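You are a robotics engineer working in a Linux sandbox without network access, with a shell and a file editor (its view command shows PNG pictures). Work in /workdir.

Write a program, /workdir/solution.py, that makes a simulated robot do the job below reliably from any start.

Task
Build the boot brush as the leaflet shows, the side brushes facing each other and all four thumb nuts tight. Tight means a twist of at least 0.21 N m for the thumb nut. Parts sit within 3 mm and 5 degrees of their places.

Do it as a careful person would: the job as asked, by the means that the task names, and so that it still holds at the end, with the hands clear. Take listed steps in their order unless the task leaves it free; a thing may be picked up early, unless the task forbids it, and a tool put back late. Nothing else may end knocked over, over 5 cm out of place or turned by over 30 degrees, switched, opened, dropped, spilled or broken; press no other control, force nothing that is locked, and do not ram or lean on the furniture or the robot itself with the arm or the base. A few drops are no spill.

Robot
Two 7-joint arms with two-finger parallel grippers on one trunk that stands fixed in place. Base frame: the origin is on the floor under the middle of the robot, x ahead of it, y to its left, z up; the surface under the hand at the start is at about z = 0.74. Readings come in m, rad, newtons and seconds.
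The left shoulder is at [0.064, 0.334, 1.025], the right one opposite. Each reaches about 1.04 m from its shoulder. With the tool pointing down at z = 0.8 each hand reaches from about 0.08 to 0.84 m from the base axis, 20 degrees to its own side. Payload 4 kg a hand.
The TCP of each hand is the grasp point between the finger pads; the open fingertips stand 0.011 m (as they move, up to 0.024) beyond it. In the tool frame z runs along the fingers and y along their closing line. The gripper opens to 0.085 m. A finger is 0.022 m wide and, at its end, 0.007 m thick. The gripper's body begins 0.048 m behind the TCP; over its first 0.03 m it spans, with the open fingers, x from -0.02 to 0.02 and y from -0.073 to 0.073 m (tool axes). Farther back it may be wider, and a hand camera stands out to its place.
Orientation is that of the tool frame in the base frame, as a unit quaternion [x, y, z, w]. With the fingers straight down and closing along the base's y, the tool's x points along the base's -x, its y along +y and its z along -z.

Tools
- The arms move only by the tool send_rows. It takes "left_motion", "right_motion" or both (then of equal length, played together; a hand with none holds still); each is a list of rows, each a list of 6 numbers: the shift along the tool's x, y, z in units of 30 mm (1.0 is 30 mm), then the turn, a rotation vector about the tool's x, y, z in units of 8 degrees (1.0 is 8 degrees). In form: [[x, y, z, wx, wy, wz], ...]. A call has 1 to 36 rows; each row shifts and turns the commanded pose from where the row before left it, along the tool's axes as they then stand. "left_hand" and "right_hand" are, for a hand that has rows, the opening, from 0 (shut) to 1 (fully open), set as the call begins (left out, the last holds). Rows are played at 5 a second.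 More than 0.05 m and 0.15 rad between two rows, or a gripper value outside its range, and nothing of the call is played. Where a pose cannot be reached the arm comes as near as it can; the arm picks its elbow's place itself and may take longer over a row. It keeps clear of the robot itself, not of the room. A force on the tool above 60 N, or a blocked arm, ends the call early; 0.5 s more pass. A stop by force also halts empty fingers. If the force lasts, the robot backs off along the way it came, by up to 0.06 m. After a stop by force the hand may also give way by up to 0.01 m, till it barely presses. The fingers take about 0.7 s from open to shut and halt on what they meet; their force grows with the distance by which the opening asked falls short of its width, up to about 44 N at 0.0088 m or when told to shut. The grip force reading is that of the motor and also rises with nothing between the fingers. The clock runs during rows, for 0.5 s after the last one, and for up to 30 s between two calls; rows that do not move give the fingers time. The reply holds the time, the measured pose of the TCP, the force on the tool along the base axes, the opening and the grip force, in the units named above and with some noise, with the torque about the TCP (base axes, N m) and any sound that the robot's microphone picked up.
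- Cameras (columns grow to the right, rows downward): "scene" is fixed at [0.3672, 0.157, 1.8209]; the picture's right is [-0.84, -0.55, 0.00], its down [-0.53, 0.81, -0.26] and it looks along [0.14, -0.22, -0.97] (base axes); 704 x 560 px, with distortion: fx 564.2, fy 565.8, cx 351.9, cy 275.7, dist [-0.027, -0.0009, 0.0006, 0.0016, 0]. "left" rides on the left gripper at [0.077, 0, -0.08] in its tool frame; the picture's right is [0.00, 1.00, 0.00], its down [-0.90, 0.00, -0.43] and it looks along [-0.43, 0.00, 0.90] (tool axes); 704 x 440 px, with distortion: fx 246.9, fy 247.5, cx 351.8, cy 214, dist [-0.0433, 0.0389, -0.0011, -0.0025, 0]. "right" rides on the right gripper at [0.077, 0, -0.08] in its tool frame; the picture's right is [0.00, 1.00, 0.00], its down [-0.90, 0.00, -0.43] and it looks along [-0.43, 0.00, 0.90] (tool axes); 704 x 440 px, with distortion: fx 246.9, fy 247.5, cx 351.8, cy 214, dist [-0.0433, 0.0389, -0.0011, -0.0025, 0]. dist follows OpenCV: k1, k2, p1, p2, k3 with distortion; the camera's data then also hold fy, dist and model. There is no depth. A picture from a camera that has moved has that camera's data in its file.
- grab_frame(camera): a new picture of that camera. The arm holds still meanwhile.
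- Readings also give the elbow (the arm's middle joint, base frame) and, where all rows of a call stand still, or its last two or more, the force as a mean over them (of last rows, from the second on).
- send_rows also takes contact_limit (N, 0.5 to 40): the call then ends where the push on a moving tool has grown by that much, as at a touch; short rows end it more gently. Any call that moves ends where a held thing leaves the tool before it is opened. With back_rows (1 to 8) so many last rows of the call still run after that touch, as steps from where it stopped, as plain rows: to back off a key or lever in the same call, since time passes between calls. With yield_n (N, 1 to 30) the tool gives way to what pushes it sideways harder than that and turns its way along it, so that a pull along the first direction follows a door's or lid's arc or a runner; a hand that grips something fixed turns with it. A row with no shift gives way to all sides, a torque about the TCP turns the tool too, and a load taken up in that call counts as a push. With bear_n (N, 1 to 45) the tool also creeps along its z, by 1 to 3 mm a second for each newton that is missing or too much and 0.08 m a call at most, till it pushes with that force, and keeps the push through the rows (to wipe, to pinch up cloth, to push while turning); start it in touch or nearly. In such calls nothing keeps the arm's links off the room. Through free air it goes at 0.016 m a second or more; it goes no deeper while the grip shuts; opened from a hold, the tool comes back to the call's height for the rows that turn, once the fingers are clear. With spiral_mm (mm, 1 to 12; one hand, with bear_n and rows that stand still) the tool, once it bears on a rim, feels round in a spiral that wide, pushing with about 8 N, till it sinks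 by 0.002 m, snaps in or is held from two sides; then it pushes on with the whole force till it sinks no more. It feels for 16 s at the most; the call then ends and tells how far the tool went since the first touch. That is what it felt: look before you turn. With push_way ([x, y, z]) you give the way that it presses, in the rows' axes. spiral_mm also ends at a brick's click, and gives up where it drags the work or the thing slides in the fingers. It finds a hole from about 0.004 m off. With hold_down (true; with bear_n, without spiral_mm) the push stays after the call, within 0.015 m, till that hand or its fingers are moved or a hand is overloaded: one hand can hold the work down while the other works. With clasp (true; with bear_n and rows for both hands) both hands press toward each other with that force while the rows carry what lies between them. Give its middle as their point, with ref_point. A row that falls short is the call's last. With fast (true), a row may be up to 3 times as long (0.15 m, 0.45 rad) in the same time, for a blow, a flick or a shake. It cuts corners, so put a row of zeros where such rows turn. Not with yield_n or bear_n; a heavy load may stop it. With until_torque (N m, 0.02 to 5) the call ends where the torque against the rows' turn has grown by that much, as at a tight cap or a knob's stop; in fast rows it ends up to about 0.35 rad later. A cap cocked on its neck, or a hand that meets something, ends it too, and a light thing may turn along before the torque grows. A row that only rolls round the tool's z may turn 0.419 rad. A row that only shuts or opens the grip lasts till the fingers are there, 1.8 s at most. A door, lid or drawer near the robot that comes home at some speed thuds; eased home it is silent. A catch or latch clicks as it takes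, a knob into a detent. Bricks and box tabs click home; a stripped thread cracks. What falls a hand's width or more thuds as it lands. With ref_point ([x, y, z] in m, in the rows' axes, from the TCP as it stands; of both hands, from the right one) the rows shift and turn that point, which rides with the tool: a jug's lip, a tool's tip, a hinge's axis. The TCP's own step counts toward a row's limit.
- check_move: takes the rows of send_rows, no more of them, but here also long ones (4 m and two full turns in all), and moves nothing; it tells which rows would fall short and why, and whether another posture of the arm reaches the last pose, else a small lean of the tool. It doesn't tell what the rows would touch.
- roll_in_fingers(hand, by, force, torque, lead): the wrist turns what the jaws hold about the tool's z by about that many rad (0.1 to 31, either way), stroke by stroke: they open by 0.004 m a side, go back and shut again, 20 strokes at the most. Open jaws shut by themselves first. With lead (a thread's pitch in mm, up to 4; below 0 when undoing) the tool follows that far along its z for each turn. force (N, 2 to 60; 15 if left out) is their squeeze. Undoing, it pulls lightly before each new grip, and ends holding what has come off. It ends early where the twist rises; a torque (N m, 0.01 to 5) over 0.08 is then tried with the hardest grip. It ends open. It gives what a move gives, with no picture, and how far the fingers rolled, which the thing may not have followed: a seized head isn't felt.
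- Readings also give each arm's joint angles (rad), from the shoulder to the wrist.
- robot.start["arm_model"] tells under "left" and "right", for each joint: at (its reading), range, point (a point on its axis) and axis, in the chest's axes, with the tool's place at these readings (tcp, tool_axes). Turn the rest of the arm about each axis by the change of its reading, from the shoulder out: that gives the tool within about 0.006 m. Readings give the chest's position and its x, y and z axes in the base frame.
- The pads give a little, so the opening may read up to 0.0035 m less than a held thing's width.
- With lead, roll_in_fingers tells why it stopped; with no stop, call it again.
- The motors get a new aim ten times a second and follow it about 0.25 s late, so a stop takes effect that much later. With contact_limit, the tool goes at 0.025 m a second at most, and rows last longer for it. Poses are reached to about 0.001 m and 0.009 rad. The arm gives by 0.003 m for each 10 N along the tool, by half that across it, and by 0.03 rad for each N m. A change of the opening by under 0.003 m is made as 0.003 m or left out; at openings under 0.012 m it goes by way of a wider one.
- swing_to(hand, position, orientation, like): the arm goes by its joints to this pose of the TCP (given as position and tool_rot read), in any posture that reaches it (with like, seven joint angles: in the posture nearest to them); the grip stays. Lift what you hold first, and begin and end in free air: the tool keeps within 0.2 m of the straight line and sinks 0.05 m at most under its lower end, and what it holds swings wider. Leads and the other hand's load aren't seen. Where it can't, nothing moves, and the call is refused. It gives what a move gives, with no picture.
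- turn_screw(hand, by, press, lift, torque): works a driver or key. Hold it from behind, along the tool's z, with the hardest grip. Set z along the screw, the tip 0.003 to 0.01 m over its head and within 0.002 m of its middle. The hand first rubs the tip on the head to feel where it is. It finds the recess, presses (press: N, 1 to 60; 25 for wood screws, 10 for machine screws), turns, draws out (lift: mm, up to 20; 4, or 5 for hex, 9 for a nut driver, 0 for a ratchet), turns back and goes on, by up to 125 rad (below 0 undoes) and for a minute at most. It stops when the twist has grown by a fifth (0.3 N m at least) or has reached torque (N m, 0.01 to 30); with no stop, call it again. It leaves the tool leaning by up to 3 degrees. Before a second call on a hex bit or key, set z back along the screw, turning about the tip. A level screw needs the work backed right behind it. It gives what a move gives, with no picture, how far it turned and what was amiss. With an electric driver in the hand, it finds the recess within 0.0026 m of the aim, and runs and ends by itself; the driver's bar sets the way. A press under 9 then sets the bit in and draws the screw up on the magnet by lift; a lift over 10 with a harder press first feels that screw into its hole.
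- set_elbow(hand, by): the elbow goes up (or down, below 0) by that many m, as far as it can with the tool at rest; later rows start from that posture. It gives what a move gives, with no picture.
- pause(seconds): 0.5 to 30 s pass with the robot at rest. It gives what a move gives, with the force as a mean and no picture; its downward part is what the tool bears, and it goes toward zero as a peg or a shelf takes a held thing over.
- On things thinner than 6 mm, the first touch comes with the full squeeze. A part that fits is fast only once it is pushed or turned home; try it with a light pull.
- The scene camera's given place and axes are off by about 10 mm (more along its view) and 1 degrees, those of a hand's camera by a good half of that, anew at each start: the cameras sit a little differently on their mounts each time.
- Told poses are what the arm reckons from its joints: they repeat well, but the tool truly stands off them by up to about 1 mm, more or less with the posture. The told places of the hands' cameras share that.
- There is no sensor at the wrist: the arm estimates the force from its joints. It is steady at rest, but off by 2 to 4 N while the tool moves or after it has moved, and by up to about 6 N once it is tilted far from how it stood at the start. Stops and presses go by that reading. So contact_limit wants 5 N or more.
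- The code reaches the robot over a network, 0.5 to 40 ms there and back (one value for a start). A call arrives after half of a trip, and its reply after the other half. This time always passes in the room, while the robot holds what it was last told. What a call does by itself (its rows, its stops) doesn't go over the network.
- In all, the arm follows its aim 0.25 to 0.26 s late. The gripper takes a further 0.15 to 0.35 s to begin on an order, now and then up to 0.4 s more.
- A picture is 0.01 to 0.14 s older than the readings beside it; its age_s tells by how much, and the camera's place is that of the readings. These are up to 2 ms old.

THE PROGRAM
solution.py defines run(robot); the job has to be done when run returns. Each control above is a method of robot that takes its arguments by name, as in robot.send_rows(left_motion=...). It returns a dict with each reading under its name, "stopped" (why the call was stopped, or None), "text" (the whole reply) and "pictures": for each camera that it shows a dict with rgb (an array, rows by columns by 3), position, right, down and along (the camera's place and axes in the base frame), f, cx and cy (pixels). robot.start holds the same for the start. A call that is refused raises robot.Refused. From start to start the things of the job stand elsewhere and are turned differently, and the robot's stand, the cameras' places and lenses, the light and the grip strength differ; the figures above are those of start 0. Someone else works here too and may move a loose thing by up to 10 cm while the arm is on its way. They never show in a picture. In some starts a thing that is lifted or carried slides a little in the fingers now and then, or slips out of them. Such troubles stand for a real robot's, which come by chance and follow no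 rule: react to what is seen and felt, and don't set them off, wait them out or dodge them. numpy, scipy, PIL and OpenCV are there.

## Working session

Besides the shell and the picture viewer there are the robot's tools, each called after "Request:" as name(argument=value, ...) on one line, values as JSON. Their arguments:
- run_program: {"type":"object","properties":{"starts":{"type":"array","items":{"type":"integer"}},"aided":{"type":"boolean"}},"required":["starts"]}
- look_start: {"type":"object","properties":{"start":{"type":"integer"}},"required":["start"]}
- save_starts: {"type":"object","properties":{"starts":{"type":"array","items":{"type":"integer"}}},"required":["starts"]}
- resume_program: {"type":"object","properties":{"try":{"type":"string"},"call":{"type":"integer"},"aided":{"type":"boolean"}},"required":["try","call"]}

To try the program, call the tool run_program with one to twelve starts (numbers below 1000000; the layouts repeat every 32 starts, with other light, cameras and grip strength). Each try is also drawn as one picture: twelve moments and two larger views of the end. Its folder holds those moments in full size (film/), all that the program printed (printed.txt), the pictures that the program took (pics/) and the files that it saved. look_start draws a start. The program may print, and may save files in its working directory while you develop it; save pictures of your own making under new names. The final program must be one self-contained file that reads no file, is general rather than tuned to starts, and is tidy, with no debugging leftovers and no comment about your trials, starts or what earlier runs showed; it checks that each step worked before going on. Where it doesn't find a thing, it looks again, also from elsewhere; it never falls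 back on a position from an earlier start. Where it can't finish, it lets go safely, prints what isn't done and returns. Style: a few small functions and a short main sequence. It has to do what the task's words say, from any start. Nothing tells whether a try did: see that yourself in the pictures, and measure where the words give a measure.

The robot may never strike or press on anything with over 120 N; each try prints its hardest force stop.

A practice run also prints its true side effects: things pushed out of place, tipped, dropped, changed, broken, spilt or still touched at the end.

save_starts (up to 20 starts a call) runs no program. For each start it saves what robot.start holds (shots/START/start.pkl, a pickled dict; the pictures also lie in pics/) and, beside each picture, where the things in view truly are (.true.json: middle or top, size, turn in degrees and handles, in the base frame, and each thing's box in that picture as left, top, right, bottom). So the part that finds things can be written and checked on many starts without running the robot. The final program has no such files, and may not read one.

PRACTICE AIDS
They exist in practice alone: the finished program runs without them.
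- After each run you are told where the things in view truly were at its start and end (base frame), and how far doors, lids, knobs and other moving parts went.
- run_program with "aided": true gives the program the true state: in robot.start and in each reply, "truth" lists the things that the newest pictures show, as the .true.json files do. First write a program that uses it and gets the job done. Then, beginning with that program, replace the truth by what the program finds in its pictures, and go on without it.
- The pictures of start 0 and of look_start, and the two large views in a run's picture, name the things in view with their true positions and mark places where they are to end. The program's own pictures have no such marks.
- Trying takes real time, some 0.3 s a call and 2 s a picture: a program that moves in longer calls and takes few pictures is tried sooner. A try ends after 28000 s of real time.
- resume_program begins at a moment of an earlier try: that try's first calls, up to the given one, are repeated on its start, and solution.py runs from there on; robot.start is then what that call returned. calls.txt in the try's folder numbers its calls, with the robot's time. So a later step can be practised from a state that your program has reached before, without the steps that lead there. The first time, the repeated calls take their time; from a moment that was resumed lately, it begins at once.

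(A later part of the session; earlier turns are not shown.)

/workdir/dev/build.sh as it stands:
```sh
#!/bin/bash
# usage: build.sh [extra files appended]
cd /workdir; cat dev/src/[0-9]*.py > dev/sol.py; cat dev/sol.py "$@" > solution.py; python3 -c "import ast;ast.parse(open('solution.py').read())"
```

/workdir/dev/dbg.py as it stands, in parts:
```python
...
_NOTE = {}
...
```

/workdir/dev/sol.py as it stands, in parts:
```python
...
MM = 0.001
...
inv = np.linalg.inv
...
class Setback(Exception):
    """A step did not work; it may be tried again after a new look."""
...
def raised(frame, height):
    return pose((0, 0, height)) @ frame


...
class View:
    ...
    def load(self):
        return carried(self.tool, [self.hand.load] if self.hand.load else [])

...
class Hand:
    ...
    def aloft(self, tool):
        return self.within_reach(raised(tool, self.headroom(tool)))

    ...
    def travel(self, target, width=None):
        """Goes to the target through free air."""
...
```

View /tmp/o.png

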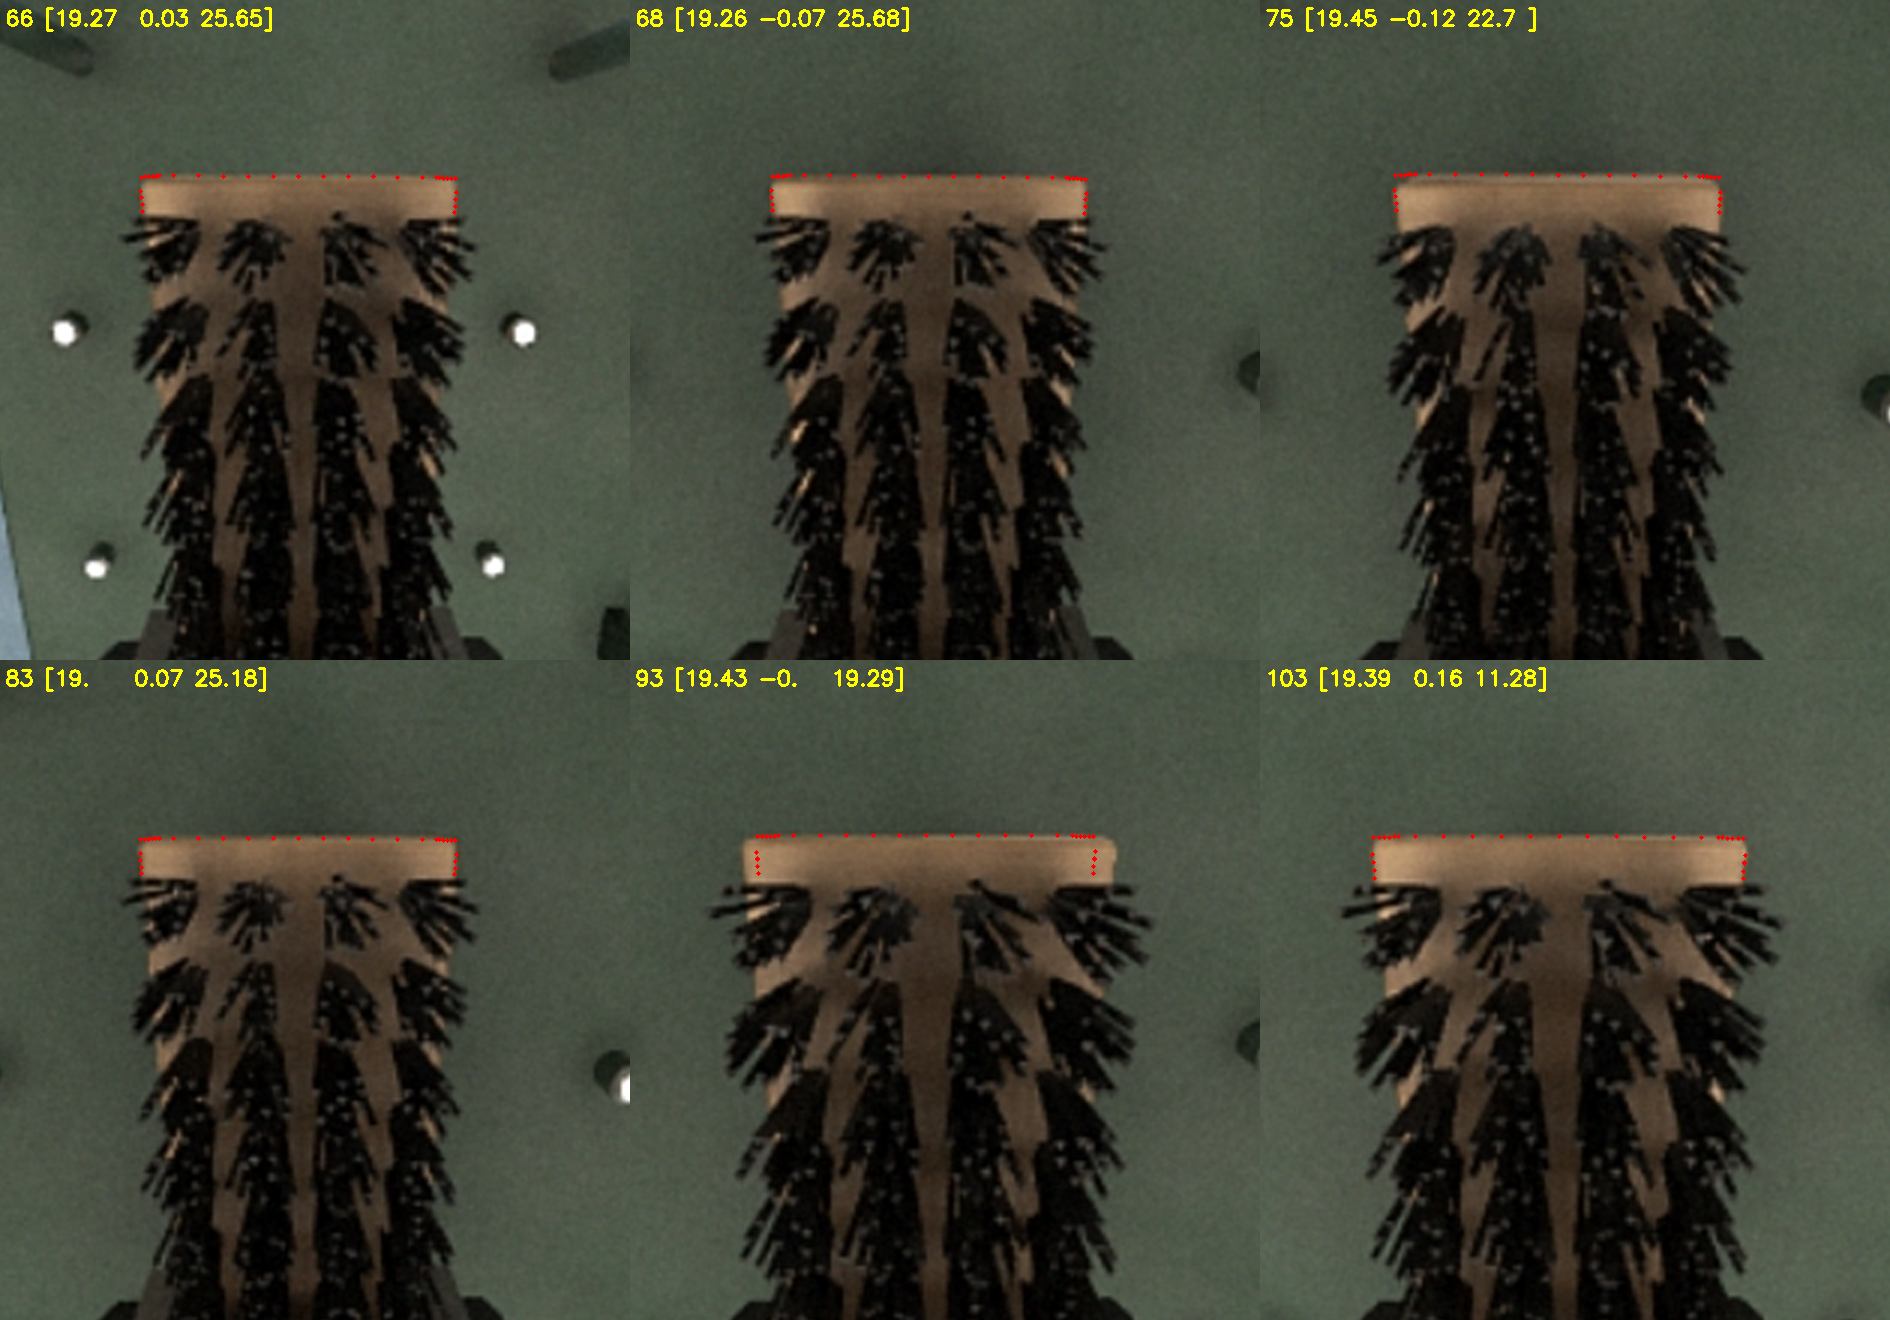

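```bash
cd /workdir; cat dev/stop1.py; sed -n 60,100p dev/trace.py; cat > dev/letgo.py <<'EOF'
# ---- development only: exercises the last resort
_ONCE=[]
_insert=insert; _rest=resting_pose
def insert(bench,hand,number,goal):
    if number in (1,4,8) and number not in _ONCE:
        _ONCE.append(number)
        hand.travel(hand.aloft(raised(goal@inv(hand.load.pose),(hand.load.kind.entry+28)*MM)))
        _NOTE['refuse']=True
        raise Setback('forced')
    return _insert(bench,hand,number,goal)
def resting_pose(bench,hand):
    if _NOTE.pop('refuse',None): raise Setback('forced no room')
    return _rest(bench,hand)
def tighten(bench,number): return True
EOF
bash dev/build.sh dev/dbg.py dev/letgo.py dev/trace.py
```

```text
# ---- development only: stop after the first part
SEATS_ALL=list(SEATS)
_fp1=fit_part
def fit_part(bench,number): return number>0 or _fp1(bench,number)
TRIES=4
Bench.__init__=_bi
_look=Hand.look
def _lk(h):
    v=_look(h); b=_B[0]
    if b and b.base: _LOG[v.index]['state']=_state(b)
    if h.load: _LOG[v.index]['load']=(h.load.kind.name,h.load.pose.copy())
    return v
Hand.look=_lk
def _sh(view,part,spread,others):
    _LOG[view.index]['shows']=dict(_state(_B[0]),kind='rack' if part.kind is RACK else part.kind.name,pose=part.pose)
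_wrap('seen_at',before=_sh,after=lambda r,b,view,part,spread,others:f"{r is not None} {part.kind.name} edges {_NOTE['edges']} {delta(part.pose,_FIT[0])} "+_true(Thing(part.kind,_FIT[0])))
_fn=fit_nearby
def fit_nearby(*a):
    r=_fn(*a); _NOTE['near']=round(float(r[1]),2); return r
_wrap('check_load',before=lambda v,*a:v.hand.load.pose,after=lambda r,b,v,*a:f"{v.hand.load.kind.name} slid(tool axes) {delta(np.eye(4),v.hand.load.pose@inv(b))} edges {_NOTE.get('edges')} "+_true(v.load[0]))
_wrap('refit_base',before=lambda bench,*a:bench.base.pose,after=lambda r,b,bench,view,n:f"seat moved {delta(b@SEATS[n][1],r@SEATS[n][1])} edges {_NOTE['near']} {_NOTE['edges']}")
_wrap('press_home',after=lambda r,b,hand,t:f"{r} above {(hand.pose[2,3]-t[2,3])*1000:.1f} aside {mm((inv(t)@hand.pose)[:2,3])}")
_wrap('nut_height',after=lambda r,b,bench,hand,n:f"to go {r[1]*1000:.1f} edges {_NOTE['edges']} "+_true(Thing(NUT,pose(r[0]))))
_wrap('plan_meeting',after=lambda r,b,g,t:None if r is None else f"{show(r[0])} giver {show(r[0]@inv(g.load.pose))} taker {show(r[0]@r[1])}")
_wrap('resting_pose',after=lambda r,b,bench,hand:f"{show(r)} can_stand {can_stand(hand)}")
_wrap('draw_base_near',after=lambda r,b,bench:show(bench.base.pose))
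_wrap('fit_part',before=lambda b,n:print(f"== {n} {SEATS[n][0].name}{' (fitted)' if n in b.fitted else ''}"))
_wrap('recover',before=lambda b,*a:print("== recover"))
_run=run
def run(robot):
    t0=_time.time()
    try: _run(_Proxy(robot))
    except Exception: print(_tb.format_exc()); _b.print("EXC")
    finally:
        print('END sim',_NOTE.get('time'),'real',_time.time()-t0); dump()
_wrap("plan_slide",after=lambda r,b,h,p,room,way:f"{r[0].side} {show(r[1][0])} lean {np.round(lean_of(r[1][0])/DEG)} steps {len(r[1])}/{len(way)} to {mm(r[1][-1][:3,3])}")
```

Request:
run_program(starts=[400,403], aided=true)

```text
start 400: the program ran to its end; ended at 882 s after 436 calls; force stops 0; side effects: none; picture: runs/043_start400/film.png
truly, at the start (base frame, m): boot brush base middle [0.559, 0.021, 0.79], turned 1.0 degrees; sole brush middle [0.492, 0.355, 0.759], turned -147.0 degrees; sole brush middle [0.775, 0.113, 0.759], turned 103.0 degrees; sole brush middle [0.697, 0.349, 0.759], turned -54.0 degrees; mud bar middle [0.663, 0.222, 0.771], turned -52.0 degrees; side brush middle [0.504, 0.22, 0.76], turned -79.0 degrees; side brush middle [0.578, -0.182, 0.76], turned -101.0 degrees; post spacer middle [0.729, -0.033, 0.757], turned -174.0 degrees; post spacer middle [0.647, -0.278, 0.757], turned -94.0 degrees; post spacer middle [0.518, -0.353, 0.757], turned 144.0 degrees; post spacer middle [0.72, -0.205, 0.757], turned -3.0 degrees; thumb nut middle [0.796, -0.347, 0.748], turned 84.0 degrees; thumb nut middle [0.813, -0.084, 0.748], turned 79.0 degrees; thumb nut middle [0.612, -0.36, 0.748], turned 174.0 degrees; thumb nut middle [0.686, -0.336, 0.748], turned 3.0 degrees; bar block middle [0.663, 0.222, 0.753], turned 38.0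 degrees
truly, at the end (base frame, m): boot brush base middle [0.559, 0.021, 0.79], turned 1.0 degrees; sole brush middle [0.559, 0.039, 0.773], turned -178.0 degrees; sole brush middle [0.558, 0.101, 0.773], turned -178.0 degrees; sole brush middle [0.561, -0.023, 0.773], turned 1.0 degrees; mud bar middle [0.561, -0.075, 0.777], turned 1.0 degrees; side brush middle [0.644, 0.034, 0.809], turned -179.0 degrees; side brush middle [0.474, 0.031, 0.809], turned 1.0 degrees; post spacer middle [0.66, -0.026, 0.772], turned -32.0 degrees; post spacer middle [0.46, -0.03, 0.771], turned -129.0 degrees; post spacer middle [0.657, 0.094, 0.772], turned 13.0 degrees; thumb nut middle [0.658, 0.095, 0.845], turned 134.0 degrees; thumb nut middle [0.458, 0.09, 0.845], turned 126.0 degrees; thumb nut middle [0.46, -0.03, 0.845], turned -169.0 degrees; thumb nut middle [0.66, -0.025, 0.845], turned 20.0 degrees

start 403: the program ran to its end; ended at 877 s after 430 calls; force stops 0; side effects: none; picture: runs/043_start403/film.png
truly, at the start (base frame, m): boot brush base middle [0.548, 0.1, 0.79], turned -90.0 degrees; sole brush middle [0.444, 0.316, 0.759], turned -58.0 degrees; sole brush middle [0.728, 0.189, 0.759], turned 111.0 degrees; sole brush middle [0.49, 0.486, 0.759], turned -76.0 degrees; mud bar middle [0.679, 0.449, 0.771], turned -59.0 degrees; side brush middle [0.594, 0.313, 0.76], turned -76.0 degrees; side brush middle [0.482, -0.069, 0.76], turned -89.0 degrees; post spacer middle [0.591, -0.264, 0.757], turned -119.0 degrees; post spacer middle [0.405, -0.14, 0.757], turned -53.0 degrees; post spacer middle [0.496, -0.18, 0.757], turned -131.0 degrees; post spacer middle [0.46, -0.317, 0.757], turned -109.0 degrees; thumb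 nut middle [0.716, -0.169, 0.748], turned -7.0 degrees; thumb nut middle [0.528, -0.348, 0.748], turned -74.0 degrees; thumb nut middle [0.738, 0.002, 0.748], turned 162.0 degrees; thumb nut middle [0.559, -0.176, 0.748], turned -26.0 degrees; bar block middle [0.679, 0.449, 0.753], turned 31.0 degrees
truly, at the end (base frame, m): boot brush base middle [0.549, 0.1, 0.79], turned -90.0 degrees; sole brush middle [0.629, 0.099, 0.773], turned -90.0 degrees; sole brush middle [0.505, 0.099, 0.773], turned 90.0 degrees; sole brush middle [0.567, 0.1, 0.773], turned 90.0 degrees; mud bar middle [0.453, 0.1, 0.777], turned -90.0 degrees; side brush middle [0.561, 0.015, 0.809], turned 90.0 degrees; side brush middle [0.561, 0.185, 0.809], turned -90.0 degrees; post spacer middle [0.62, 0.2, 0.771], turned -74.0 degrees; post spacer middle [0.5, 0.2, 0.771], turned -29.0 degrees; post spacer middle [0.5, 0.0, 0.772], turned -117.0 degrees; post spacer middle [0.62, 0.0, 0.772], turned -95.0 degrees; thumb nut middle [0.5, 0.2, 0.845], turned 8.0 degrees; thumb nut middle [0.5, 0.0, 0.845], turned -59.0 degrees; thumb nut middle [0.62, 0.2, 0.845], turned -138.0 degrees; thumb nut middle [0.62, 0.0, 0.845], turned -28.0 degrees; bar block middle [0.678, 0.448, 0.753], turned 31.0 degrees
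```

```bash
cd /workdir; for s in 400 403; do echo "=== $s"; grep -E "SETBACK|Setback|Error|locate|track_down \[|built|Not fitted|MOVED|GONE|END" runs/043_start$s/log.txt | cut -c1-210; done; grep -n -A16 -m1 "Setback: forced\." runs/043_start400/log.txt | cut -c1-170; sed -n '/== 0 sole/,/== 1 sole/p' runs/043_start400/log.txt | grep -v "^    #" | cut -c1-220
```

```text
=== 400
  fit_part SETBACK forced
Setback: forced.
  resting_pose SETBACK forced no room
  recover SETBACK forced no room
Setback: forced no room.
  locate [v27 cpu4.5] sole brush [503.34 361.55 740.  ] h1.46 s0.00 foot 0.0 upright True true-est [-0.34 -0.55 -0.5 ] yaw 1.0 tilt 0
  track_down [v27 cpu5.6] True fitted 1->1
  fit_part SETBACK forced
Setback: forced.
  resting_pose SETBACK forced no room
  recover SETBACK forced no room
Setback: forced no room.
  locate [v52 cpu3.3] spacer [ 440.03 -142.06  740.  ] h-101.57 s0.00 foot 0.0 upright True true-est [-0.03  0.06 -0.2 ] yaw -141.0 tilt 0
  track_down [v52 cpu4.5] True fitted 4->4
  fit_part SETBACK forced
Setback: forced.
  resting_pose SETBACK forced no room
  recover SETBACK forced no room
Setback: forced no room.
  locate [v79 cpu7.1] side brush [534.75 320.73 740.  ] h91.09 s0.00 foot 0.0 upright True true-est [-0.25 -0.45  0.  ] yaw -179.0 tilt 0
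  track_down [v79 cpu8.3] True fitted 8->8
The boot brush is built.
END sim 882.3 real 791.4791135787964
=== 403
  fit_part SETBACK forced
Setback: forced.
  resting_pose SETBACK forced no room
  recover SETBACK forced no room
Setback: forced no room.
  locate [v27 cpu4.4] sole brush [ 418.21 -220.76  740.  ] h90.13 s0.00 foot 0.0 upright True true-est [-0.21 -0.24 -0.5 ] yaw 90.0 tilt 0
  track_down [v27 cpu5.7] True fitted 1->1
  observe [v29 cpu0.3] 13 GONE sole brush [444.27 316.61 740.  ] h121.01 s0.00 NEW sole brush [416.05 373.93 740.  ] h-58.39 s0.00
  approach SETBACK the sole brush is not where it should be
  fit_part SETBACK the sole brush is not where it should be
Setback: the sole brush is not where it should be.
  observe [v36 cpu0.1] 12 MOVED sole brush [-24.9    3.74   0.  ] [ 0.    0.   -0.65]
  fit_part SETBACK forced
Setback: forced.
  resting_pose SETBACK forced no room
  recover SETBACK forced no room
Setback: forced no room.
  locate [v55 cpu3.2] spacer [400.42  -0.64 740.  ] h-39.44 s0.00 foot 0.0 upright True true-est [-0.42  0.64 -0.2 ] yaw -39.0 tilt 0
  track_down [v55 cpu4.4] True fitted 4->4
  fit_part SETBACK forced
Setback: forced.
  resting_pose SETBACK forced no room
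  recover SETBACK forced no room
Setback: forced no room.
  locate [v82 cpu6.0] side brush [ 460.19 -254.83  740.  ] h0.31 s0.00 foot 0.0 upright True true-est [-0.11  0.33  0.  ] yaw 90.0 tilt 0
  track_down [v82 cpu7.2] True fitted 8->8
The boot brush is built.
END sim 877.4 real 794.0982775688171
82:Setback: forced.
83-== recover
84-    #64 t148 l 2  p[560.2 -23.  900.4] w36.0 F[ 1.3 -0.3 -1. ]     
85-  resting_pose SETBACK forced no room
86-    #65 t153 l 25  p[500.7 361.  883.1] w36.0 F[-0.2 -0.6 -0.2]     
87-    #66 t159 l 29 {'contact_limit': 7} p[501.1 361.1 766.8] w36.0 F[ 1.1 -0.6  2.3] STOP stopped in row 26 (left hand): the force on the tool changed    
88-    #68 t162 l 5 {'left_hand': 0.518} p[500.9 361.1 766.8] w44.1 F[ 1.3 -0.7  0.6]     
89-    #69 t164 l 4  p[500.2 361.4 881.7] w44.4 F[ 0.7 -0.2  0.3]     
90-  recover SETBACK forced no room
91-Setback: forced no room.
92-== recover
93-    #70 t164 l 2  p[499.7 361.3 901. ] w44.4 F[ 0.7 -0.3  0.1]     
94-    #71 t171 l 26 {'left_hand': 1.0} p[529.   17.5 940.1] w85.1 F[ 1.1 -0.4 -0.1]     
95-  place_base [v23 cpu0.6] True edges 0.86 [0.06 0.05 0.  ] [0. 0. 0.]
96-  track_down sole brush [500.95 361.26 740.  ] h-178.62 s0.36 at [500.99 361.15 759.5 ]
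97-    #73 t175 l 13 {'left_hand': 1.0} p[478.3 342.5 917.7] w85.1 F[ 0.4 -0.2  0.2]     
98-    #75 t179 l 15 {'left_hand': 1.0} p[518.8 337.  917.4] w85.1 F[ 0.1 -0.2 -0.6]     
== 0 sole brush
  choose_plan [v15 cpu0.2] left sole brush at [491.37 354.97 740.  ] h32.99 s0.00 lean 0/0 off [ 0.   -0.   26.78] w36+8 goal [558.7   39.27 753.7 ] h1.37 s0.00 cost 0.09
  observe [v16 cpu0.3] 14
  seen_at [v16 cpu0.0] True sole brush edges 0.78 [-0.02 -0.14  0.  ] [0.   0.   0.09] true-est [-0.34  1.18 -0.5 ] yaw -147.0 tilt 0
  observe [v17 cpu0.2] 14
  seen_at [v17 cpu0.0] True sole brush edges 0.87 [-0.04  0.13  0.  ] [ 0.    0.   -0.12] true-est [ 0.39  0.61 -0.5 ] yaw -147.0 tilt 0
  approach [v17 cpu1.1] left sole brush at [491.61 354.39 740.  ] h32.92 s0.00 lean 0/0 off [-0.    0.   26.78] w36+8 goal [558.7   39.27 753.7 ] h-178.63 s0.00 cost 0.03 true-est [ 0.39  0.61 -0.5 ] yaw -147.0 tilt 0
  check_load [v18 cpu0.9] sole brush slid(tool axes) [0.17 0.07 0.1 ] [-0.01 -0.04 -0.  ] edges 0.84 true-est [ 0.26 -0.34  0.3 ] yaw -179.0 tilt 1
  refit_base [v18 cpu0.3] seat moved [0.04 0.21 0.2 ] [-0.09 -0.07  0.03] edges 0.88 0.86
  check_load [v19 cpu0.9] sole brush slid(tool axes) [0.   0.02 0.13] [ 0.01  0.02 -0.04] edges 0.82 true-est [ 0.46 -0.41  0.22] yaw -179.0 tilt 1
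  refit_base [v19 cpu0.3] seat moved [ 0.11 -0.12  0.24] [-0.03 -0.08  0.  ] edges 0.78 0.77
  press_home [v19 cpu0.0] True above -0.2 aside [0.59 0.38]
  seen_at [v20 cpu0.0] True sole brush edges 0.8 [ 1.23 -0.34  0.21] [ 0.45 -0.8  -0.31] true-est [ 1.4  -0.64 -0.66] yaw -178.0 tilt 0
== 0 sole brush (fitted)
== 1 sole brush
```

```bash
cd /workdir; bash dev/build.sh; cp solution.py dev/clean_v7.py; cp -r dev/src dev/src_v7; wc -l solution.py; awk 'length>140' solution.py | wc -l; grep -nE "truth|open\(|pickle|print" solution.py
cat > dev/verify.py <<'EOF'
"""Checks a pasted 'truly, at the end' line: usage verify.py < text"""
EOF
ls runs/041_start401
```

```text
1997 solution.py
0
1977:            print(f"Setback: {setback}.")
1997:    print(f"Not fitted or not tight: {', '.join(SEATS[number][0].name for number in undone)}." if undone else "The boot brush is built.")
calls.txt
film
film.png
pics
printed.txt
solution.py
```

Request:
run_program(starts=[412,413,414,415,416,417,418,419,420,421,422,423])

```text
start 412: the program ran to its end; ended at 1405 s after 356 calls; force stops 0; side effects: none; picture: runs/044_start412/film.png
truly, at the start (base frame, m): boot brush base middle [0.618, 0.062, 0.79], turned -86.0 degrees; sole brush middle [0.486, 0.296, 0.759], turned -111.0 degrees; sole brush middle [0.585, 0.389, 0.759], turned -94.0 degrees; sole brush middle [0.782, 0.422, 0.759], turned -121.0 degrees; mud bar middle [0.667, 0.385, 0.771], turned -113.0 degrees; side brush middle [0.662, 0.262, 0.76], turned -84.0 degrees; side brush middle [0.632, -0.177, 0.76], turned -74.0 degrees; post spacer middle [0.576, -0.097, 0.757], turned -85.0 degrees; post spacer middle [0.497, -0.284, 0.757], turned 19.0 degrees; post spacer middle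 [0.689, -0.341, 0.757], turned -12.0 degrees; post spacer middle [0.474, -0.218, 0.757], turned 124.0 degrees; thumb nut middle [0.827, -0.017, 0.748], turned 2.0 degrees; thumb nut middle [0.577, -0.342, 0.748], turned -92.0 degrees; thumb nut middle [0.759, -0.367, 0.748], turned 104.0 degrees; thumb nut middle [0.588, -0.287, 0.748], turned 121.0 degrees
truly, at the end (base frame, m): boot brush base middle [0.618, 0.062, 0.79], turned -86.0 degrees; sole brush middle [0.637, 0.063, 0.773], turned 94.0 degrees; sole brush middle [0.575, 0.059, 0.773], turned -86.0 degrees; sole brush middle [0.699, 0.066, 0.773], turned 94.0 degrees; mud bar middle [0.523, 0.056, 0.777], turned -86.0 degrees; side brush middle [0.636, -0.023, 0.809], turned 94.0 degrees; side brush middle [0.625, 0.149, 0.809], turned -86.0 degrees; post spacer middle [0.577, -0.042, 0.771], turned -66.0 degrees; post spacer middle [0.696, -0.034, 0.771], turned 38.0 degrees; post spacer middle [0.683, 0.166, 0.771], turned 5.0 degrees; post spacer middle [0.563, 0.158, 0.771], turned 99.0 degrees; thumb nut middle [0.683, 0.166, 0.837], turned 49.0 degrees; thumb nut middle [0.563, 0.158, 0.837], turned -90.0 degrees; thumb nut middle [0.696, -0.033, 0.837], turned 107.0 degrees; thumb nut middle [0.577, -0.041, 0.837], turned 108.0 degrees; bar block middle [0.665, 0.385, 0.753], turned -23.0 degrees
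The boot brush is built.

start 413: the program ran to its end; ended at 1359 s after 347 calls; force stops 0; side effects: none; picture: runs/044_start413/film.png
truly, at the start (base frame, m): boot brush base middle [0.532, -0.112, 0.79], turned -101.0 degrees; sole brush middle [0.405, 0.141, 0.759], turned 100.0 degrees; sole brush middle [0.582, 0.105, 0.759], turned -124.0 degrees; sole brush middle [0.514, 0.324, 0.759], turned -10.0 degrees; mud bar middle [0.729, 0.158, 0.771], turned -118.0 degrees; side brush middle [0.744, -0.079, 0.76], turned 3.0 degrees; side brush middle [0.633, -0.527, 0.76], turned 144.0 degrees; post spacer middle [0.698, -0.225, 0.757], turned -75.0 degrees; post spacer middle [0.526, -0.432, 0.757], turned -124.0 degrees; post spacer middle [0.498, -0.324, 0.757], turned -159.0 degrees; post spacer middle [0.792, -0.269, 0.757], turned 71.0 degrees; thumb nut middle [0.446, -0.492, 0.748], turned -81.0 degrees; thumb nut middle [0.471, -0.391, 0.748], turned -57.0 degrees; thumb nut middle [0.749, -0.205, 0.748], turned 117.0 degrees; thumb nut middle [0.69, -0.357, 0.748], turned -61.0 degrees; bar block middle [0.729, 0.158, 0.753], turned -28.0 degrees
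truly, at the end (base frame, m): boot brush base middle [0.532, -0.112, 0.79], turned -101.0 degrees; sole brush middle [0.49, -0.104, 0.773], turned 80.0 degrees; sole brush middle [0.55, -0.115, 0.773], turned -101.0 degrees; sole brush middle [0.611, -0.127, 0.773], turned -100.0 degrees; mud bar middle [0.438, -0.095, 0.777], turned -101.0 degrees; side brush middle [0.56, -0.03, 0.809], turned -101.0 degrees; side brush middle [0.528, -0.199, 0.809], turned 79.0 degrees; post spacer middle [0.502, -0.005, 0.771], turned -57.0 degrees; post spacer middle [0.465, -0.201, 0.771], turned -75.0 degrees; post spacer middle [0.584, -0.223, 0.771], turned -155.0 degrees; post spacer middle [0.621, -0.027, 0.771], turned 106.0 degrees; thumb nut middle [0.503, -0.005, 0.837], turned -69.0 degrees; thumb nut middle [0.584, -0.224, 0.837], turned -60.0 degrees; thumb nut middle [0.621, -0.027, 0.837], turned 119.0 degrees; thumb nut middle [0.466, -0.201, 0.837], turned -60.0 degrees
The boot brush is built.

start 414: the program ran to its end; ended at 1539 s after 418 calls; force stops 0; side effects: none; picture: runs/044_start414/film.png
truly, at the start (base frame, m): boot brush base middle [0.598, 0.049, 0.79], turned -7.0 degrees; sole brush middle [0.483, 0.277, 0.759], turned -114.0 degrees; sole brush middle [0.519, 0.412, 0.759], turned -71.0 degrees; sole brush middle [0.645, 0.369, 0.759], turned -75.0 degrees; mud bar middle [0.73, 0.373, 0.771], turned -89.0 degrees; side brush middle [0.647, 0.235, 0.76], turned -78.0 degrees; side brush middle [0.587, -0.167, 0.76], turned 80.0 degrees; post spacer middle [0.459, -0.257, 0.757], turned 90.0 degrees; post spacer middle [0.719, -0.134, 0.757], turned 39.0 degrees; post spacer middle [0.559, -0.327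, 0.757], turned 117.0 degrees; post spacer middle [0.685, -0.345, 0.757], turned -124.0 degrees; thumb nut middle [0.832, -0.224, 0.748], turned 116.0 degrees; thumb nut middle [0.556, -0.258, 0.748], turned 161.0 degrees; thumb nut middle [0.441, -0.163, 0.748], turned 169.0 degrees; thumb nut middle [0.466, -0.32, 0.748], turned -46.0 degrees
truly, at the end (base frame, m): boot brush base middle [0.588, 0.047, 0.79], turned -6.0 degrees; sole brush middle [0.597, 0.127, 0.773], turned 174.0 degrees; sole brush middle [0.584, 0.004, 0.773], turned -6.0 degrees; sole brush middle [0.59, 0.065, 0.773], turned -6.0 degrees; mud bar middle [0.578, -0.048, 0.777], turned -6.0 degrees; side brush middle [0.675, 0.05, 0.809], turned 174.0 degrees; side brush middle [0.503, 0.068, 0.809], turned -6.0 degrees; post spacer middle [0.483, 0.009, 0.771], turned 98.0 degrees; post spacer middle [0.695, 0.108, 0.771], turned 18.0 degrees; post spacer middle [0.496, 0.129, 0.771], turned 141.0 degrees; post spacer middle [0.682, -0.011, 0.771], turned -84.0 degrees; thumb nut middle [0.496, 0.129, 0.837], turned 177.0 degrees; thumb nut middle [0.695, 0.108, 0.837], turned 143.0 degrees; thumb nut middle [0.483, 0.01, 0.837], turned 155.0 degrees; thumb nut middle [0.682, -0.012, 0.837], turned -54.0 degrees; bar block middle [0.729, 0.373, 0.753], turned 2.0 degrees
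Setback: the thumb nut slipped out of the fingers.
The boot brush is built.

start 415: the program ran to its end; ended at 1465 s after 371 calls; force stops 0; side effects: none; picture: runs/044_start415/film.png
truly, at the start (base frame, m): boot brush base middle [0.511, 0.033, 0.79], turned 90.0 degrees; sole brush middle [0.416, 0.383, 0.759], turned 74.0 degrees; sole brush middle [0.524, 0.409, 0.759], turned 82.0 degrees; sole brush middle [0.704, 0.111, 0.759], turned 83.0 degrees; mud bar middle [0.705, 0.285, 0.771], turned -125.0 degrees; side brush middle [0.479, 0.231, 0.76], turned -103.0 degrees; side brush middle [0.463, -0.168, 0.76], turned -108.0 degrees; post spacer middle [0.726, 0.01, 0.757], turned -35.0 degrees; post spacer middle [0.615, -0.174, 0.757], turned -41.0 degrees; post spacer middle [0.36, -0.031, 0.757], turned 119.0 degrees; post spacer middle [0.527, -0.261, 0.757], turned 105.0 degrees; thumb nut middle [0.733, -0.057, 0.748], turned -162.0 degrees; thumb nut middle [0.733, -0.157, 0.748], turned -8.0 degrees; thumb nut middle [0.671, -0.355, 0.748], turned 133.0 degrees; thumb nut middle [0.727, -0.292, 0.748], turned -146.0 degrees; bar block middle [0.705, 0.285, 0.753], turned -35.0 degrees
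truly, at the end (base frame, m): boot brush base middle [0.511, 0.033, 0.79], turned 90.0 degrees; sole brush middle [0.431, 0.033, 0.773], turned -90.0 degrees; sole brush middle [0.493, 0.033, 0.773], turned -90.0 degrees; sole brush middle [0.555, 0.034, 0.773], turned 90.0 degrees; mud bar middle [0.606, 0.034, 0.777], turned -90.0 degrees; side brush middle [0.5, 0.119, 0.809], turned -90.0 degrees; side brush middle [0.5, -0.053, 0.809], turned 90.0 degrees; post spacer middle [0.44, -0.067, 0.771], turned -153.0 degrees; post spacer middle [0.56, -0.067, 0.771], turned 19.0 degrees; post spacer middle [0.559, 0.134, 0.771], turned 105.0 degrees; post spacer middle [0.439, 0.133, 0.771], turned 150.0 degrees; thumb nut middle [0.44, -0.067, 0.837], turned -119.0 degrees; thumb nut middle [0.439, 0.133, 0.837], turned 27.0 degrees; thumb nut middle [0.559, 0.133, 0.837], turned 148.0 degrees; thumb nut middle [0.56, -0.067, 0.837], turned -159.0 degrees; bar block middle [0.705, 0.285, 0.753], turned -35.0 degrees
The boot brush is built.

start 416: the program ran to its end; ended at 1512 s after 374 calls; force stops 0; side effects: none; picture: runs/044_start416/film.png
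truly, at the start (base frame, m): boot brush base middle [0.501, -0.104, 0.79], turned -89.0 degrees; sole brush middle [0.426, 0.263, 0.759], turned -88.0 degrees; sole brush middle [0.708, 0.025, 0.759], turned -165.0 degrees; sole brush middle [0.641, 0.133, 0.759], turned -108.0 degrees; mud bar middle [0.741, 0.193, 0.771], turned -111.0 degrees; side brush middle [0.496, 0.092, 0.76], turned -90.0 degrees; side brush middle [0.661, -0.306, 0.76], turned -89.0 degrees; post spacer middle [0.544, -0.425, 0.757], turned 162.0 degrees; post spacer middle [0.435, -0.346, 0.757], turned -158.0 degrees; post spacer middle [0.489, -0.369, 0.757], turned 11.0 degrees; post spacer middle [0.618, -0.495, 0.757], turned 11.0 degrees; thumb nut middle [0.645, -0.438, 0.748], turned 176.0 degrees; thumb nut middle [0.787, -0.433, 0.748], turned -120.0 degrees; thumb nut middle [0.701, -0.514, 0.748], turned -31.0 degrees; thumb nut middle [0.419, -0.438, 0.748], turned 122.0 degrees
truly, at the end (base frame, m): boot brush base middle [0.501, -0.104, 0.79], turned -89.0 degrees; sole brush middle [0.457, -0.105, 0.773], turned -89.0 degrees; sole brush middle [0.582, -0.103, 0.773], turned 91.0 degrees; sole brush middle [0.52, -0.104, 0.773], turned 91.0 degrees; mud bar middle [0.405, -0.106, 0.777], turned -89.0 degrees; side brush middle [0.514, -0.19, 0.809], turned 91.0 degrees; side brush middle [0.512, -0.018, 0.809], turned -89.0 degrees; post spacer middle [0.571, -0.003, 0.771], turned 162.0 degrees; post spacer middle [0.451, -0.005, 0.771], turned -81.0 degrees; post spacer middle [0.574, -0.203, 0.771], turned 12.0 degrees; post spacer middle [0.454, -0.205, 0.771], turned 27.0 degrees; thumb nut middle [0.574, -0.203, 0.837], turned 162.0 degrees; thumb nut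 middle [0.571, -0.003, 0.837], turned -74.0 degrees; thumb nut middle [0.451, -0.005, 0.837], turned -32.0 degrees; thumb nut middle [0.454, -0.205, 0.837], turned 123.0 degrees
The boot brush is built.

start 417: the program ran to its end; ended at 1764 s after 469 calls; force stops 0; side effects: none; picture: runs/044_start417/film.png
truly, at the start (base frame, m): boot brush base middle [0.579, 0.044, 0.79], turned -170.0 degrees; sole brush middle [0.549, 0.392, 0.759], turned -133.0 degrees; sole brush middle [0.46, 0.334, 0.759], turned 86.0 degrees; sole brush middle [0.675, 0.372, 0.759], turned -84.0 degrees; mud bar middle [0.822, 0.322, 0.771], turned -102.0 degrees; side brush middle [0.618, 0.254, 0.76], turned -99.0 degrees; side brush middle [0.603, -0.192, 0.76], turned 176.0 degrees; post spacer middle [0.776, -0.233, 0.757], turned -127.0 degrees; post spacer middle [0.772, -0.122, 0.757], turned 114.0 degrees; post spacer middle [0.769, 0.059, 0.757], turned -134.0 degrees; post spacer middle [0.538, -0.339, 0.757], turned 162.0 degrees; thumb nut middle [0.764, -0.287, 0.748], turned -141.0 degrees; thumb nut middle [0.47, -0.367, 0.748], turned 120.0 degrees; thumb nut middle [0.685, -0.207, 0.748], turned 100.0 degrees; thumb nut middle [0.633, -0.355, 0.748], turned -60.0 degrees
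truly, at the end (base frame, m): boot brush base middle [0.569, 0.042, 0.79], turned -171.0 degrees; sole brush middle [0.563, 0.085, 0.773], turned -171.0 degrees; sole brush middle [0.573, 0.024, 0.773], turned -171.0 degrees; sole brush middle [0.583, -0.037, 0.773], turned 9.0 degrees; mud bar middle [0.555, 0.137, 0.777], turned -171.0 degrees; side brush middle [0.486, 0.017, 0.809], turned 9.0 degrees; side brush middle [0.656, 0.045, 0.809], turned -171.0 degrees; post spacer middle [0.482, -0.044, 0.771], turned -145.0 degrees; post spacer middle [0.679, -0.012, 0.771], turned 32.0 degrees; post spacer middle [0.661, 0.106, 0.771], turned -155.0 degrees; post spacer middle [0.463, 0.075, 0.771], turned -172.0 degrees; thumb nut middle [0.679, -0.013, 0.837], turned -139.0 degrees; thumb nut middle [0.66, 0.106, 0.837], turned 156.0 degrees; thumb nut middle [0.463, 0.074, 0.837], turned 116.0 degrees; thumb nut middle [0.482, -0.044, 0.837], turned -52.0 degrees
Setback: the mud bar does not go home.
Setback: the mud bar is not where it should be.
Setback: the mud bar is not on its seat.
The boot brush is built.

start 418: the program ran to its end; ended at 1772 s after 491 calls; force stops 0; side effects: none; picture: runs/044_start418/film.png
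truly, at the start (base frame, m): boot brush base middle [0.633, 0.089, 0.79], turned 178.0 degrees; sole brush middle [0.435, 0.457, 0.759], turned -89.0 degrees; sole brush middle [0.431, 0.149, 0.759], turned 57.0 degrees; sole brush middle [0.585, 0.419, 0.759], turned 123.0 degrees; mud bar middle [0.708, 0.403, 0.771], turned -61.0 degrees; side brush middle [0.471, 0.313, 0.76], turned -88.0 degrees; side brush middle [0.482, -0.152, 0.76], turned -28.0 degrees; post spacer middle [0.532, -0.349, 0.757], turned 116.0 degrees; post spacer middle [0.492, -0.289, 0.757], turned -20.0 degrees; post spacer middle [0.384, -0.068, 0.757], turned -11.0 degrees; post spacer middle [0.626, -0.167, 0.757], turned 65.0 degrees; thumb nut middle [0.669, -0.222, 0.748], turned 58.0 degrees; thumb nut middle [0.655, -0.379, 0.748], turned -158.0 degrees; thumb nut middle [0.668, -0.325, 0.748], turned 75.0 degrees; thumb nut middle [0.377, -0.257, 0.748], turned -98.0 degrees
truly, at the end (base frame, m): boot brush base middle [0.603, 0.131, 0.79], turned 177.0 degrees; sole brush middle [0.605, 0.174, 0.773], turned -3.0 degrees; sole brush middle [0.598, 0.051, 0.773], turned -3.0 degrees; sole brush middle [0.602, 0.113, 0.773], turned 177.0 degrees; mud bar middle [0.607, 0.227, 0.777], turned -3.0 degrees; side brush middle [0.688, 0.115, 0.809], turned 177.0 degrees; side brush middle [0.516, 0.124, 0.809], turned -3.0 degrees; post spacer middle [0.499, 0.065, 0.771], turned 158.0 degrees; post spacer middle [0.699, 0.055, 0.771], turned -23.0 degrees; post spacer middle [0.705, 0.175, 0.771], turned 76.0 degrees; thumb nut middle [0.705, 0.175, 0.837], turned 149.0 degrees; thumb nut middle [0.699, 0.055, 0.837], turned -58.0 degrees; thumb nut middle [0.499, 0.065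, 0.837], turned 74.0 degrees; thumb nut middle [0.505, 0.185, 0.837], turned -90.0 degrees; bar block middle [0.707, 0.403, 0.753], turned 29.0 degrees
Setback: the thumb nut slipped out of the fingers.
Setback: the thumb nut slipped out of the fingers.
The boot brush is built.

start 419: the program ran to its end; ended at 1392 s after 363 calls; force stops 0; side effects: none; picture: runs/044_start419/film.png
truly, at the start (base frame, m): boot brush base middle [0.598, -0.05, 0.79], turned -90.0 degrees; sole brush middle [0.48, 0.318, 0.759], turned 139.0 degrees; sole brush middle [0.472, 0.184, 0.759], turned -68.0 degrees; sole brush middle [0.704, 0.263, 0.759], turned 92.0 degrees; mud bar middle [0.815, 0.185, 0.771], turned -60.0 degrees; side brush middle [0.667, 0.143, 0.76], turned 78.0 degrees; side brush middle [0.612, -0.312, 0.76], turned -170.0 degrees; post spacer middle [0.795, -0.087, 0.757], turned -132.0 degrees; post spacer middle [0.441, -0.327, 0.757], turned -40.0 degrees; post spacer middle [0.498, -0.472, 0.757], turned -73.0 degrees; post spacer middle [0.512, -0.415, 0.757], turned -168.0 degrees; thumb nut middle [0.469, -0.251, 0.748], turned 38.0 degrees; thumb nut middle [0.778, -0.359, 0.748], turned -123.0 degrees; thumb nut middle [0.571, -0.525, 0.748], turned -34.0 degrees; thumb nut middle [0.735, -0.232, 0.748], turned 94.0 degrees; bar block middle [0.815, 0.185, 0.753], turned 30.0 degrees
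truly, at the end (base frame, m): boot brush base middle [0.599, -0.05, 0.79], turned -90.0 degrees; sole brush middle [0.555, -0.05, 0.773], turned 90.0 degrees; sole brush middle [0.618, -0.049, 0.773], turned -90.0 degrees; sole brush middle [0.679, -0.05, 0.773], turned 90.0 degrees; mud bar middle [0.503, -0.05, 0.777], turned -90.0 degrees; side brush middle [0.61, 0.036, 0.809], turned -90.0 degrees; side brush middle [0.611, -0.136, 0.809], turned 90.0 degrees; post spacer middle [0.67, 0.05, 0.771], turned -83.0 degrees; post spacer middle [0.55, 0.05, 0.771], turned 20.0 degrees; post spacer middle [0.55, -0.15, 0.771], turned 2.0 degrees; post spacer middle [0.67, -0.15, 0.771], turned -108.0 degrees; thumb nut middle [0.67, -0.15, 0.837], turned 33.0 degrees; thumb nut middle [0.67, 0.05, 0.837], turned -147.0 degrees; thumb nut middle [0.55, -0.15, 0.837], turned -37.0 degrees; thumb nut middle [0.55, 0.05, 0.837], turned 90.0 degrees
The boot brush is built.

start 420: the program ran to its end; ended at 1638 s after 478 calls; force stops 0; side effects: none; picture: runs/044_start420/film.png
truly, at the start (base frame, m): boot brush base middle [0.552, -0.038, 0.79], turned -174.0 degrees; sole brush middle [0.475, 0.303, 0.759], turned 60.0 degrees; sole brush middle [0.676, 0.278, 0.759], turned -93.0 degrees; sole brush middle [0.782, 0.065, 0.759], turned -164.0 degrees; mud bar middle [0.772, 0.194, 0.771], turned -68.0 degrees; side brush middle [0.61, 0.158, 0.76], turned -98.0 degrees; side brush middle [0.63, -0.23, 0.76], turned -82.0 degrees; post spacer middle [0.572, -0.3, 0.757], turned 58.0 degrees; post spacer middle [0.82, -0.185, 0.757], turned 165.0 degrees; post spacer middle [0.463, -0.235, 0.757], turned 156.0 degrees; post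 spacer middle [0.412, -0.238, 0.757], turned -16.0 degrees; thumb nut middle [0.757, -0.149, 0.748], turned 112.0 degrees; thumb nut middle [0.641, -0.368, 0.748], turned -71.0 degrees; thumb nut middle [0.787, -0.358, 0.748], turned -179.0 degrees; thumb nut middle [0.716, -0.444, 0.748], turned 122.0 degrees
truly, at the end (base frame, m): boot brush base middle [0.552, -0.038, 0.79], turned -174.0 degrees; sole brush middle [0.555, -0.057, 0.773], turned 6.0 degrees; sole brush middle [0.548, 0.004, 0.773], turned 6.0 degrees; sole brush middle [0.561, -0.119, 0.773], turned -174.0 degrees; mud bar middle [0.542, 0.056, 0.777], turned 6.0 degrees; side brush middle [0.639, -0.041, 0.809], turned -174.0 degrees; side brush middle [0.468, -0.058, 0.809], turned 6.0 degrees; post spacer middle [0.46, -0.12, 0.771], turned 20.0 degrees; post spacer middle [0.659, -0.099, 0.771], turned 171.0 degrees; post spacer middle [0.448, -0.001, 0.771], turned -40.0 degrees; thumb nut middle [0.659, -0.099, 0.837], turned 110.0 degrees; thumb nut middle [0.646, 0.02, 0.837], turned -67.0 degrees; thumb nut middle [0.46, -0.12, 0.837], turned -161.0 degrees; thumb nut middle [0.447, -0.001, 0.837], turned 143.0 degrees
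Setback: the sole brush slipped out of the fingers.
Setback: the sole brush slipped out of the fingers.
Setback: the sole brush slipped out of the fingers.
Setback: the thumb nut slipped out of the fingers.
The boot brush is built.

start 421: the program ran to its end; ended at 1451 s after 394 calls; force stops 0; side effects: none; picture: runs/044_start421/film.png
truly, at the start (base frame, m): boot brush base middle [0.548, 0.033, 0.79], turned -83.0 degrees; sole brush middle [0.413, 0.359, 0.759], turned 112.0 degrees; sole brush middle [0.529, 0.39, 0.759], turned -92.0 degrees; sole brush middle [0.71, 0.237, 0.759], turned -163.0 degrees; mud bar middle [0.614, 0.412, 0.771], turned -62.0 degrees; side brush middle [0.524, 0.232, 0.76], turned -86.0 degrees; side brush middle [0.559, -0.159, 0.76], turned -94.0 degrees; post spacer middle [0.754, -0.397, 0.757], turned -141.0 degrees; post spacer middle [0.418, -0.166, 0.757], turned 140.0 degrees; post spacer middle [0.36, -0.048, 0.757], turned 180.0 degrees; post spacer middle [0.459, -0.246, 0.757], turned 112.0 degrees; thumb nut middle [0.742, -0.026, 0.748], turned -21.0 degrees; thumb nut middle [0.484, -0.424, 0.748], turned -10.0 degrees; thumb nut middle [0.571, -0.295, 0.748], turned 123.0 degrees; thumb nut middle [0.836, -0.252, 0.748], turned -171.0 degrees
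truly, at the end (base frame, m): boot brush base middle [0.548, 0.033, 0.79], turned -83.0 degrees; sole brush middle [0.628, 0.042, 0.773], turned 97.0 degrees; sole brush middle [0.505, 0.028, 0.773], turned -83.0 degrees; sole brush middle [0.566, 0.035, 0.773], turned 97.0 degrees; mud bar middle [0.453, 0.022, 0.777], turned -83.0 degrees; side brush middle [0.569, -0.051, 0.809], turned 97.0 degrees; side brush middle [0.549, 0.12, 0.809], turned -83.0 degrees; post spacer middle [0.607, 0.141, 0.771], turned -101.0 degrees; post spacer middle [0.511, -0.071, 0.771], turned 118.0 degrees; post spacer middle [0.487, 0.127, 0.771], turned -158.0 degrees; post spacer middle [0.631, -0.058, 0.771], turned 149.0 degrees; thumb nut middle [0.63, -0.057, 0.837], turned -64.0 degrees; thumb nut middle [0.511, -0.072, 0.837], turned -7.0 degrees; thumb nut middle [0.488, 0.127, 0.837], turned 123.0 degrees; thumb nut middle [0.607, 0.141, 0.837], turned 157.0 degrees; bar block middle [0.614, 0.412, 0.753], turned 28.0 degrees
The boot brush is built.

start 422: the program ran to its end; ended at 1449 s after 384 calls; force stops 0; side effects: none; picture: runs/044_start422/film.png
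truly, at the start (base frame, m): boot brush base middle [0.581, -0.162, 0.79], turned -106.0 degrees; sole brush middle [0.509, 0.125, 0.759], turned 169.0 degrees; sole brush middle [0.499, 0.253, 0.759], turned -138.0 degrees; sole brush middle [0.84, 0.19, 0.759], turned 66.0 degrees; mud bar middle [0.634, 0.225, 0.771], turned -108.0 degrees; side brush middle [0.685, 0.041, 0.76], turned -91.0 degrees; side brush middle [0.513, -0.368, 0.76], turned 83.0 degrees; post spacer middle [0.524, -0.485, 0.757], turned -80.0 degrees; post spacer middle [0.384, -0.438, 0.757], turned -154.0 degrees; post spacer middle [0.393, -0.371, 0.757], turned -160.0 degrees; post spacer middle [0.385, -0.321, 0.757], turned -134.0 degrees; thumb nut middle [0.743, -0.519, 0.748], turned -10.0 degrees; thumb nut middle [0.694, -0.385, 0.748], turned -70.0 degrees; thumb nut middle [0.436, -0.451, 0.748], turned 164.0 degrees; thumb nut middle [0.719, -0.601, 0.748], turned -169.0 degrees; bar block middle [0.634, 0.225, 0.753], turned -18.0 degrees
truly, at the end (base frame, m): boot brush base middle [0.581, -0.162, 0.79], turned -106.0 degrees; sole brush middle [0.599, -0.167, 0.773], turned -106.0 degrees; sole brush middle [0.54, -0.151, 0.773], turned 74.0 degrees; sole brush middle [0.659, -0.185, 0.773], turned 73.0 degrees; mud bar middle [0.49, -0.135, 0.777], turned 74.0 degrees; side brush middle [0.617, -0.083, 0.809], turned -106.0 degrees; side brush middle [0.569, -0.248, 0.809], turned 74.0 degrees; post spacer middle [0.563, -0.053, 0.771], turned -95.0 degrees; post spacer middle [0.507, -0.245, 0.771], turned -80.0 degrees; post spacer middle [0.678, -0.086, 0.771], turned -42.0 degrees; post spacer middle [0.622, -0.279, 0.771], turned -166.0 degrees; thumb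 nut middle [0.622, -0.278, 0.837], turned -15.0 degrees; thumb nut middle [0.563, -0.053, 0.837], turned -69.0 degrees; thumb nut middle [0.507, -0.245, 0.837], turned 159.0 degrees; thumb nut middle [0.678, -0.086, 0.837], turned -175.0 degrees
Setback: the side brush slipped out of the fingers.
The boot brush is built.

start 423: the program ran to its end; ended at 1682 s after 366 calls; force stops 0; side effects: none; picture: runs/044_start423/film.png
truly, at the start (base frame, m): boot brush base middle [0.551, -0.101, 0.79], turned -91.0 degrees; sole brush middle [0.408, 0.182, 0.759], turned -70.0 degrees; sole brush middle [0.429, 0.341, 0.759], turned 10.0 degrees; sole brush middle [0.543, 0.197, 0.759], turned -68.0 degrees; mud bar middle [0.683, 0.255, 0.771], turned -111.0 degrees; side brush middle [0.579, 0.083, 0.76], turned 83.0 degrees; side brush middle [0.557, -0.338, 0.76], turned -95.0 degrees; post spacer middle [0.448, -0.265, 0.757], turned -43.0 degrees; post spacer middle [0.582, -0.423, 0.757], turned 61.0 degrees; post spacer middle [0.719, -0.425, 0.757], turned -29.0 degrees; post spacer middle [0.411, -0.505, 0.757], turned -143.0 degrees; thumb nut middle [0.716, -0.26, 0.748], turned 57.0 degrees; thumb nut middle [0.41, -0.401, 0.748], turned 112.0 degrees; thumb nut middle [0.508, -0.458, 0.748], turned -58.0 degrees; thumb nut middle [0.534, -0.588, 0.748], turned -135.0 degrees
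truly, at the end (base frame, m): boot brush base middle [0.552, -0.101, 0.79], turned -91.0 degrees; sole brush middle [0.508, -0.101, 0.773], turned -90.0 degrees; sole brush middle [0.57, -0.102, 0.773], turned -90.0 degrees; sole brush middle [0.632, -0.102, 0.773], turned -90.0 degrees; mud bar middle [0.456, -0.101, 0.777], turned -91.0 degrees; side brush middle [0.563, -0.188, 0.809], turned 89.0 degrees; side brush middle [0.564, -0.015, 0.809], turned -91.0 degrees; post spacer middle [0.504, -0.001, 0.771], turned 15.0 degrees; post spacer middle [0.624, -0.002, 0.771], turned 104.0 degrees; post spacer middle [0.622, -0.202, 0.771], turned 45.0 degrees; post spacer middle [0.502, -0.201, 0.771], turned -90.0 degrees; thumb nut middle [0.622, -0.202, 0.837], turned 60.0 degrees; thumb nut middle [0.624, -0.002, 0.837], turned 96.0 degrees; thumb nut middle [0.502, -0.201, 0.837], turned -56.0 degrees; thumb nut middle [0.504, -0.001, 0.837], turned -119.0 degrees
The boot brush is built.
```

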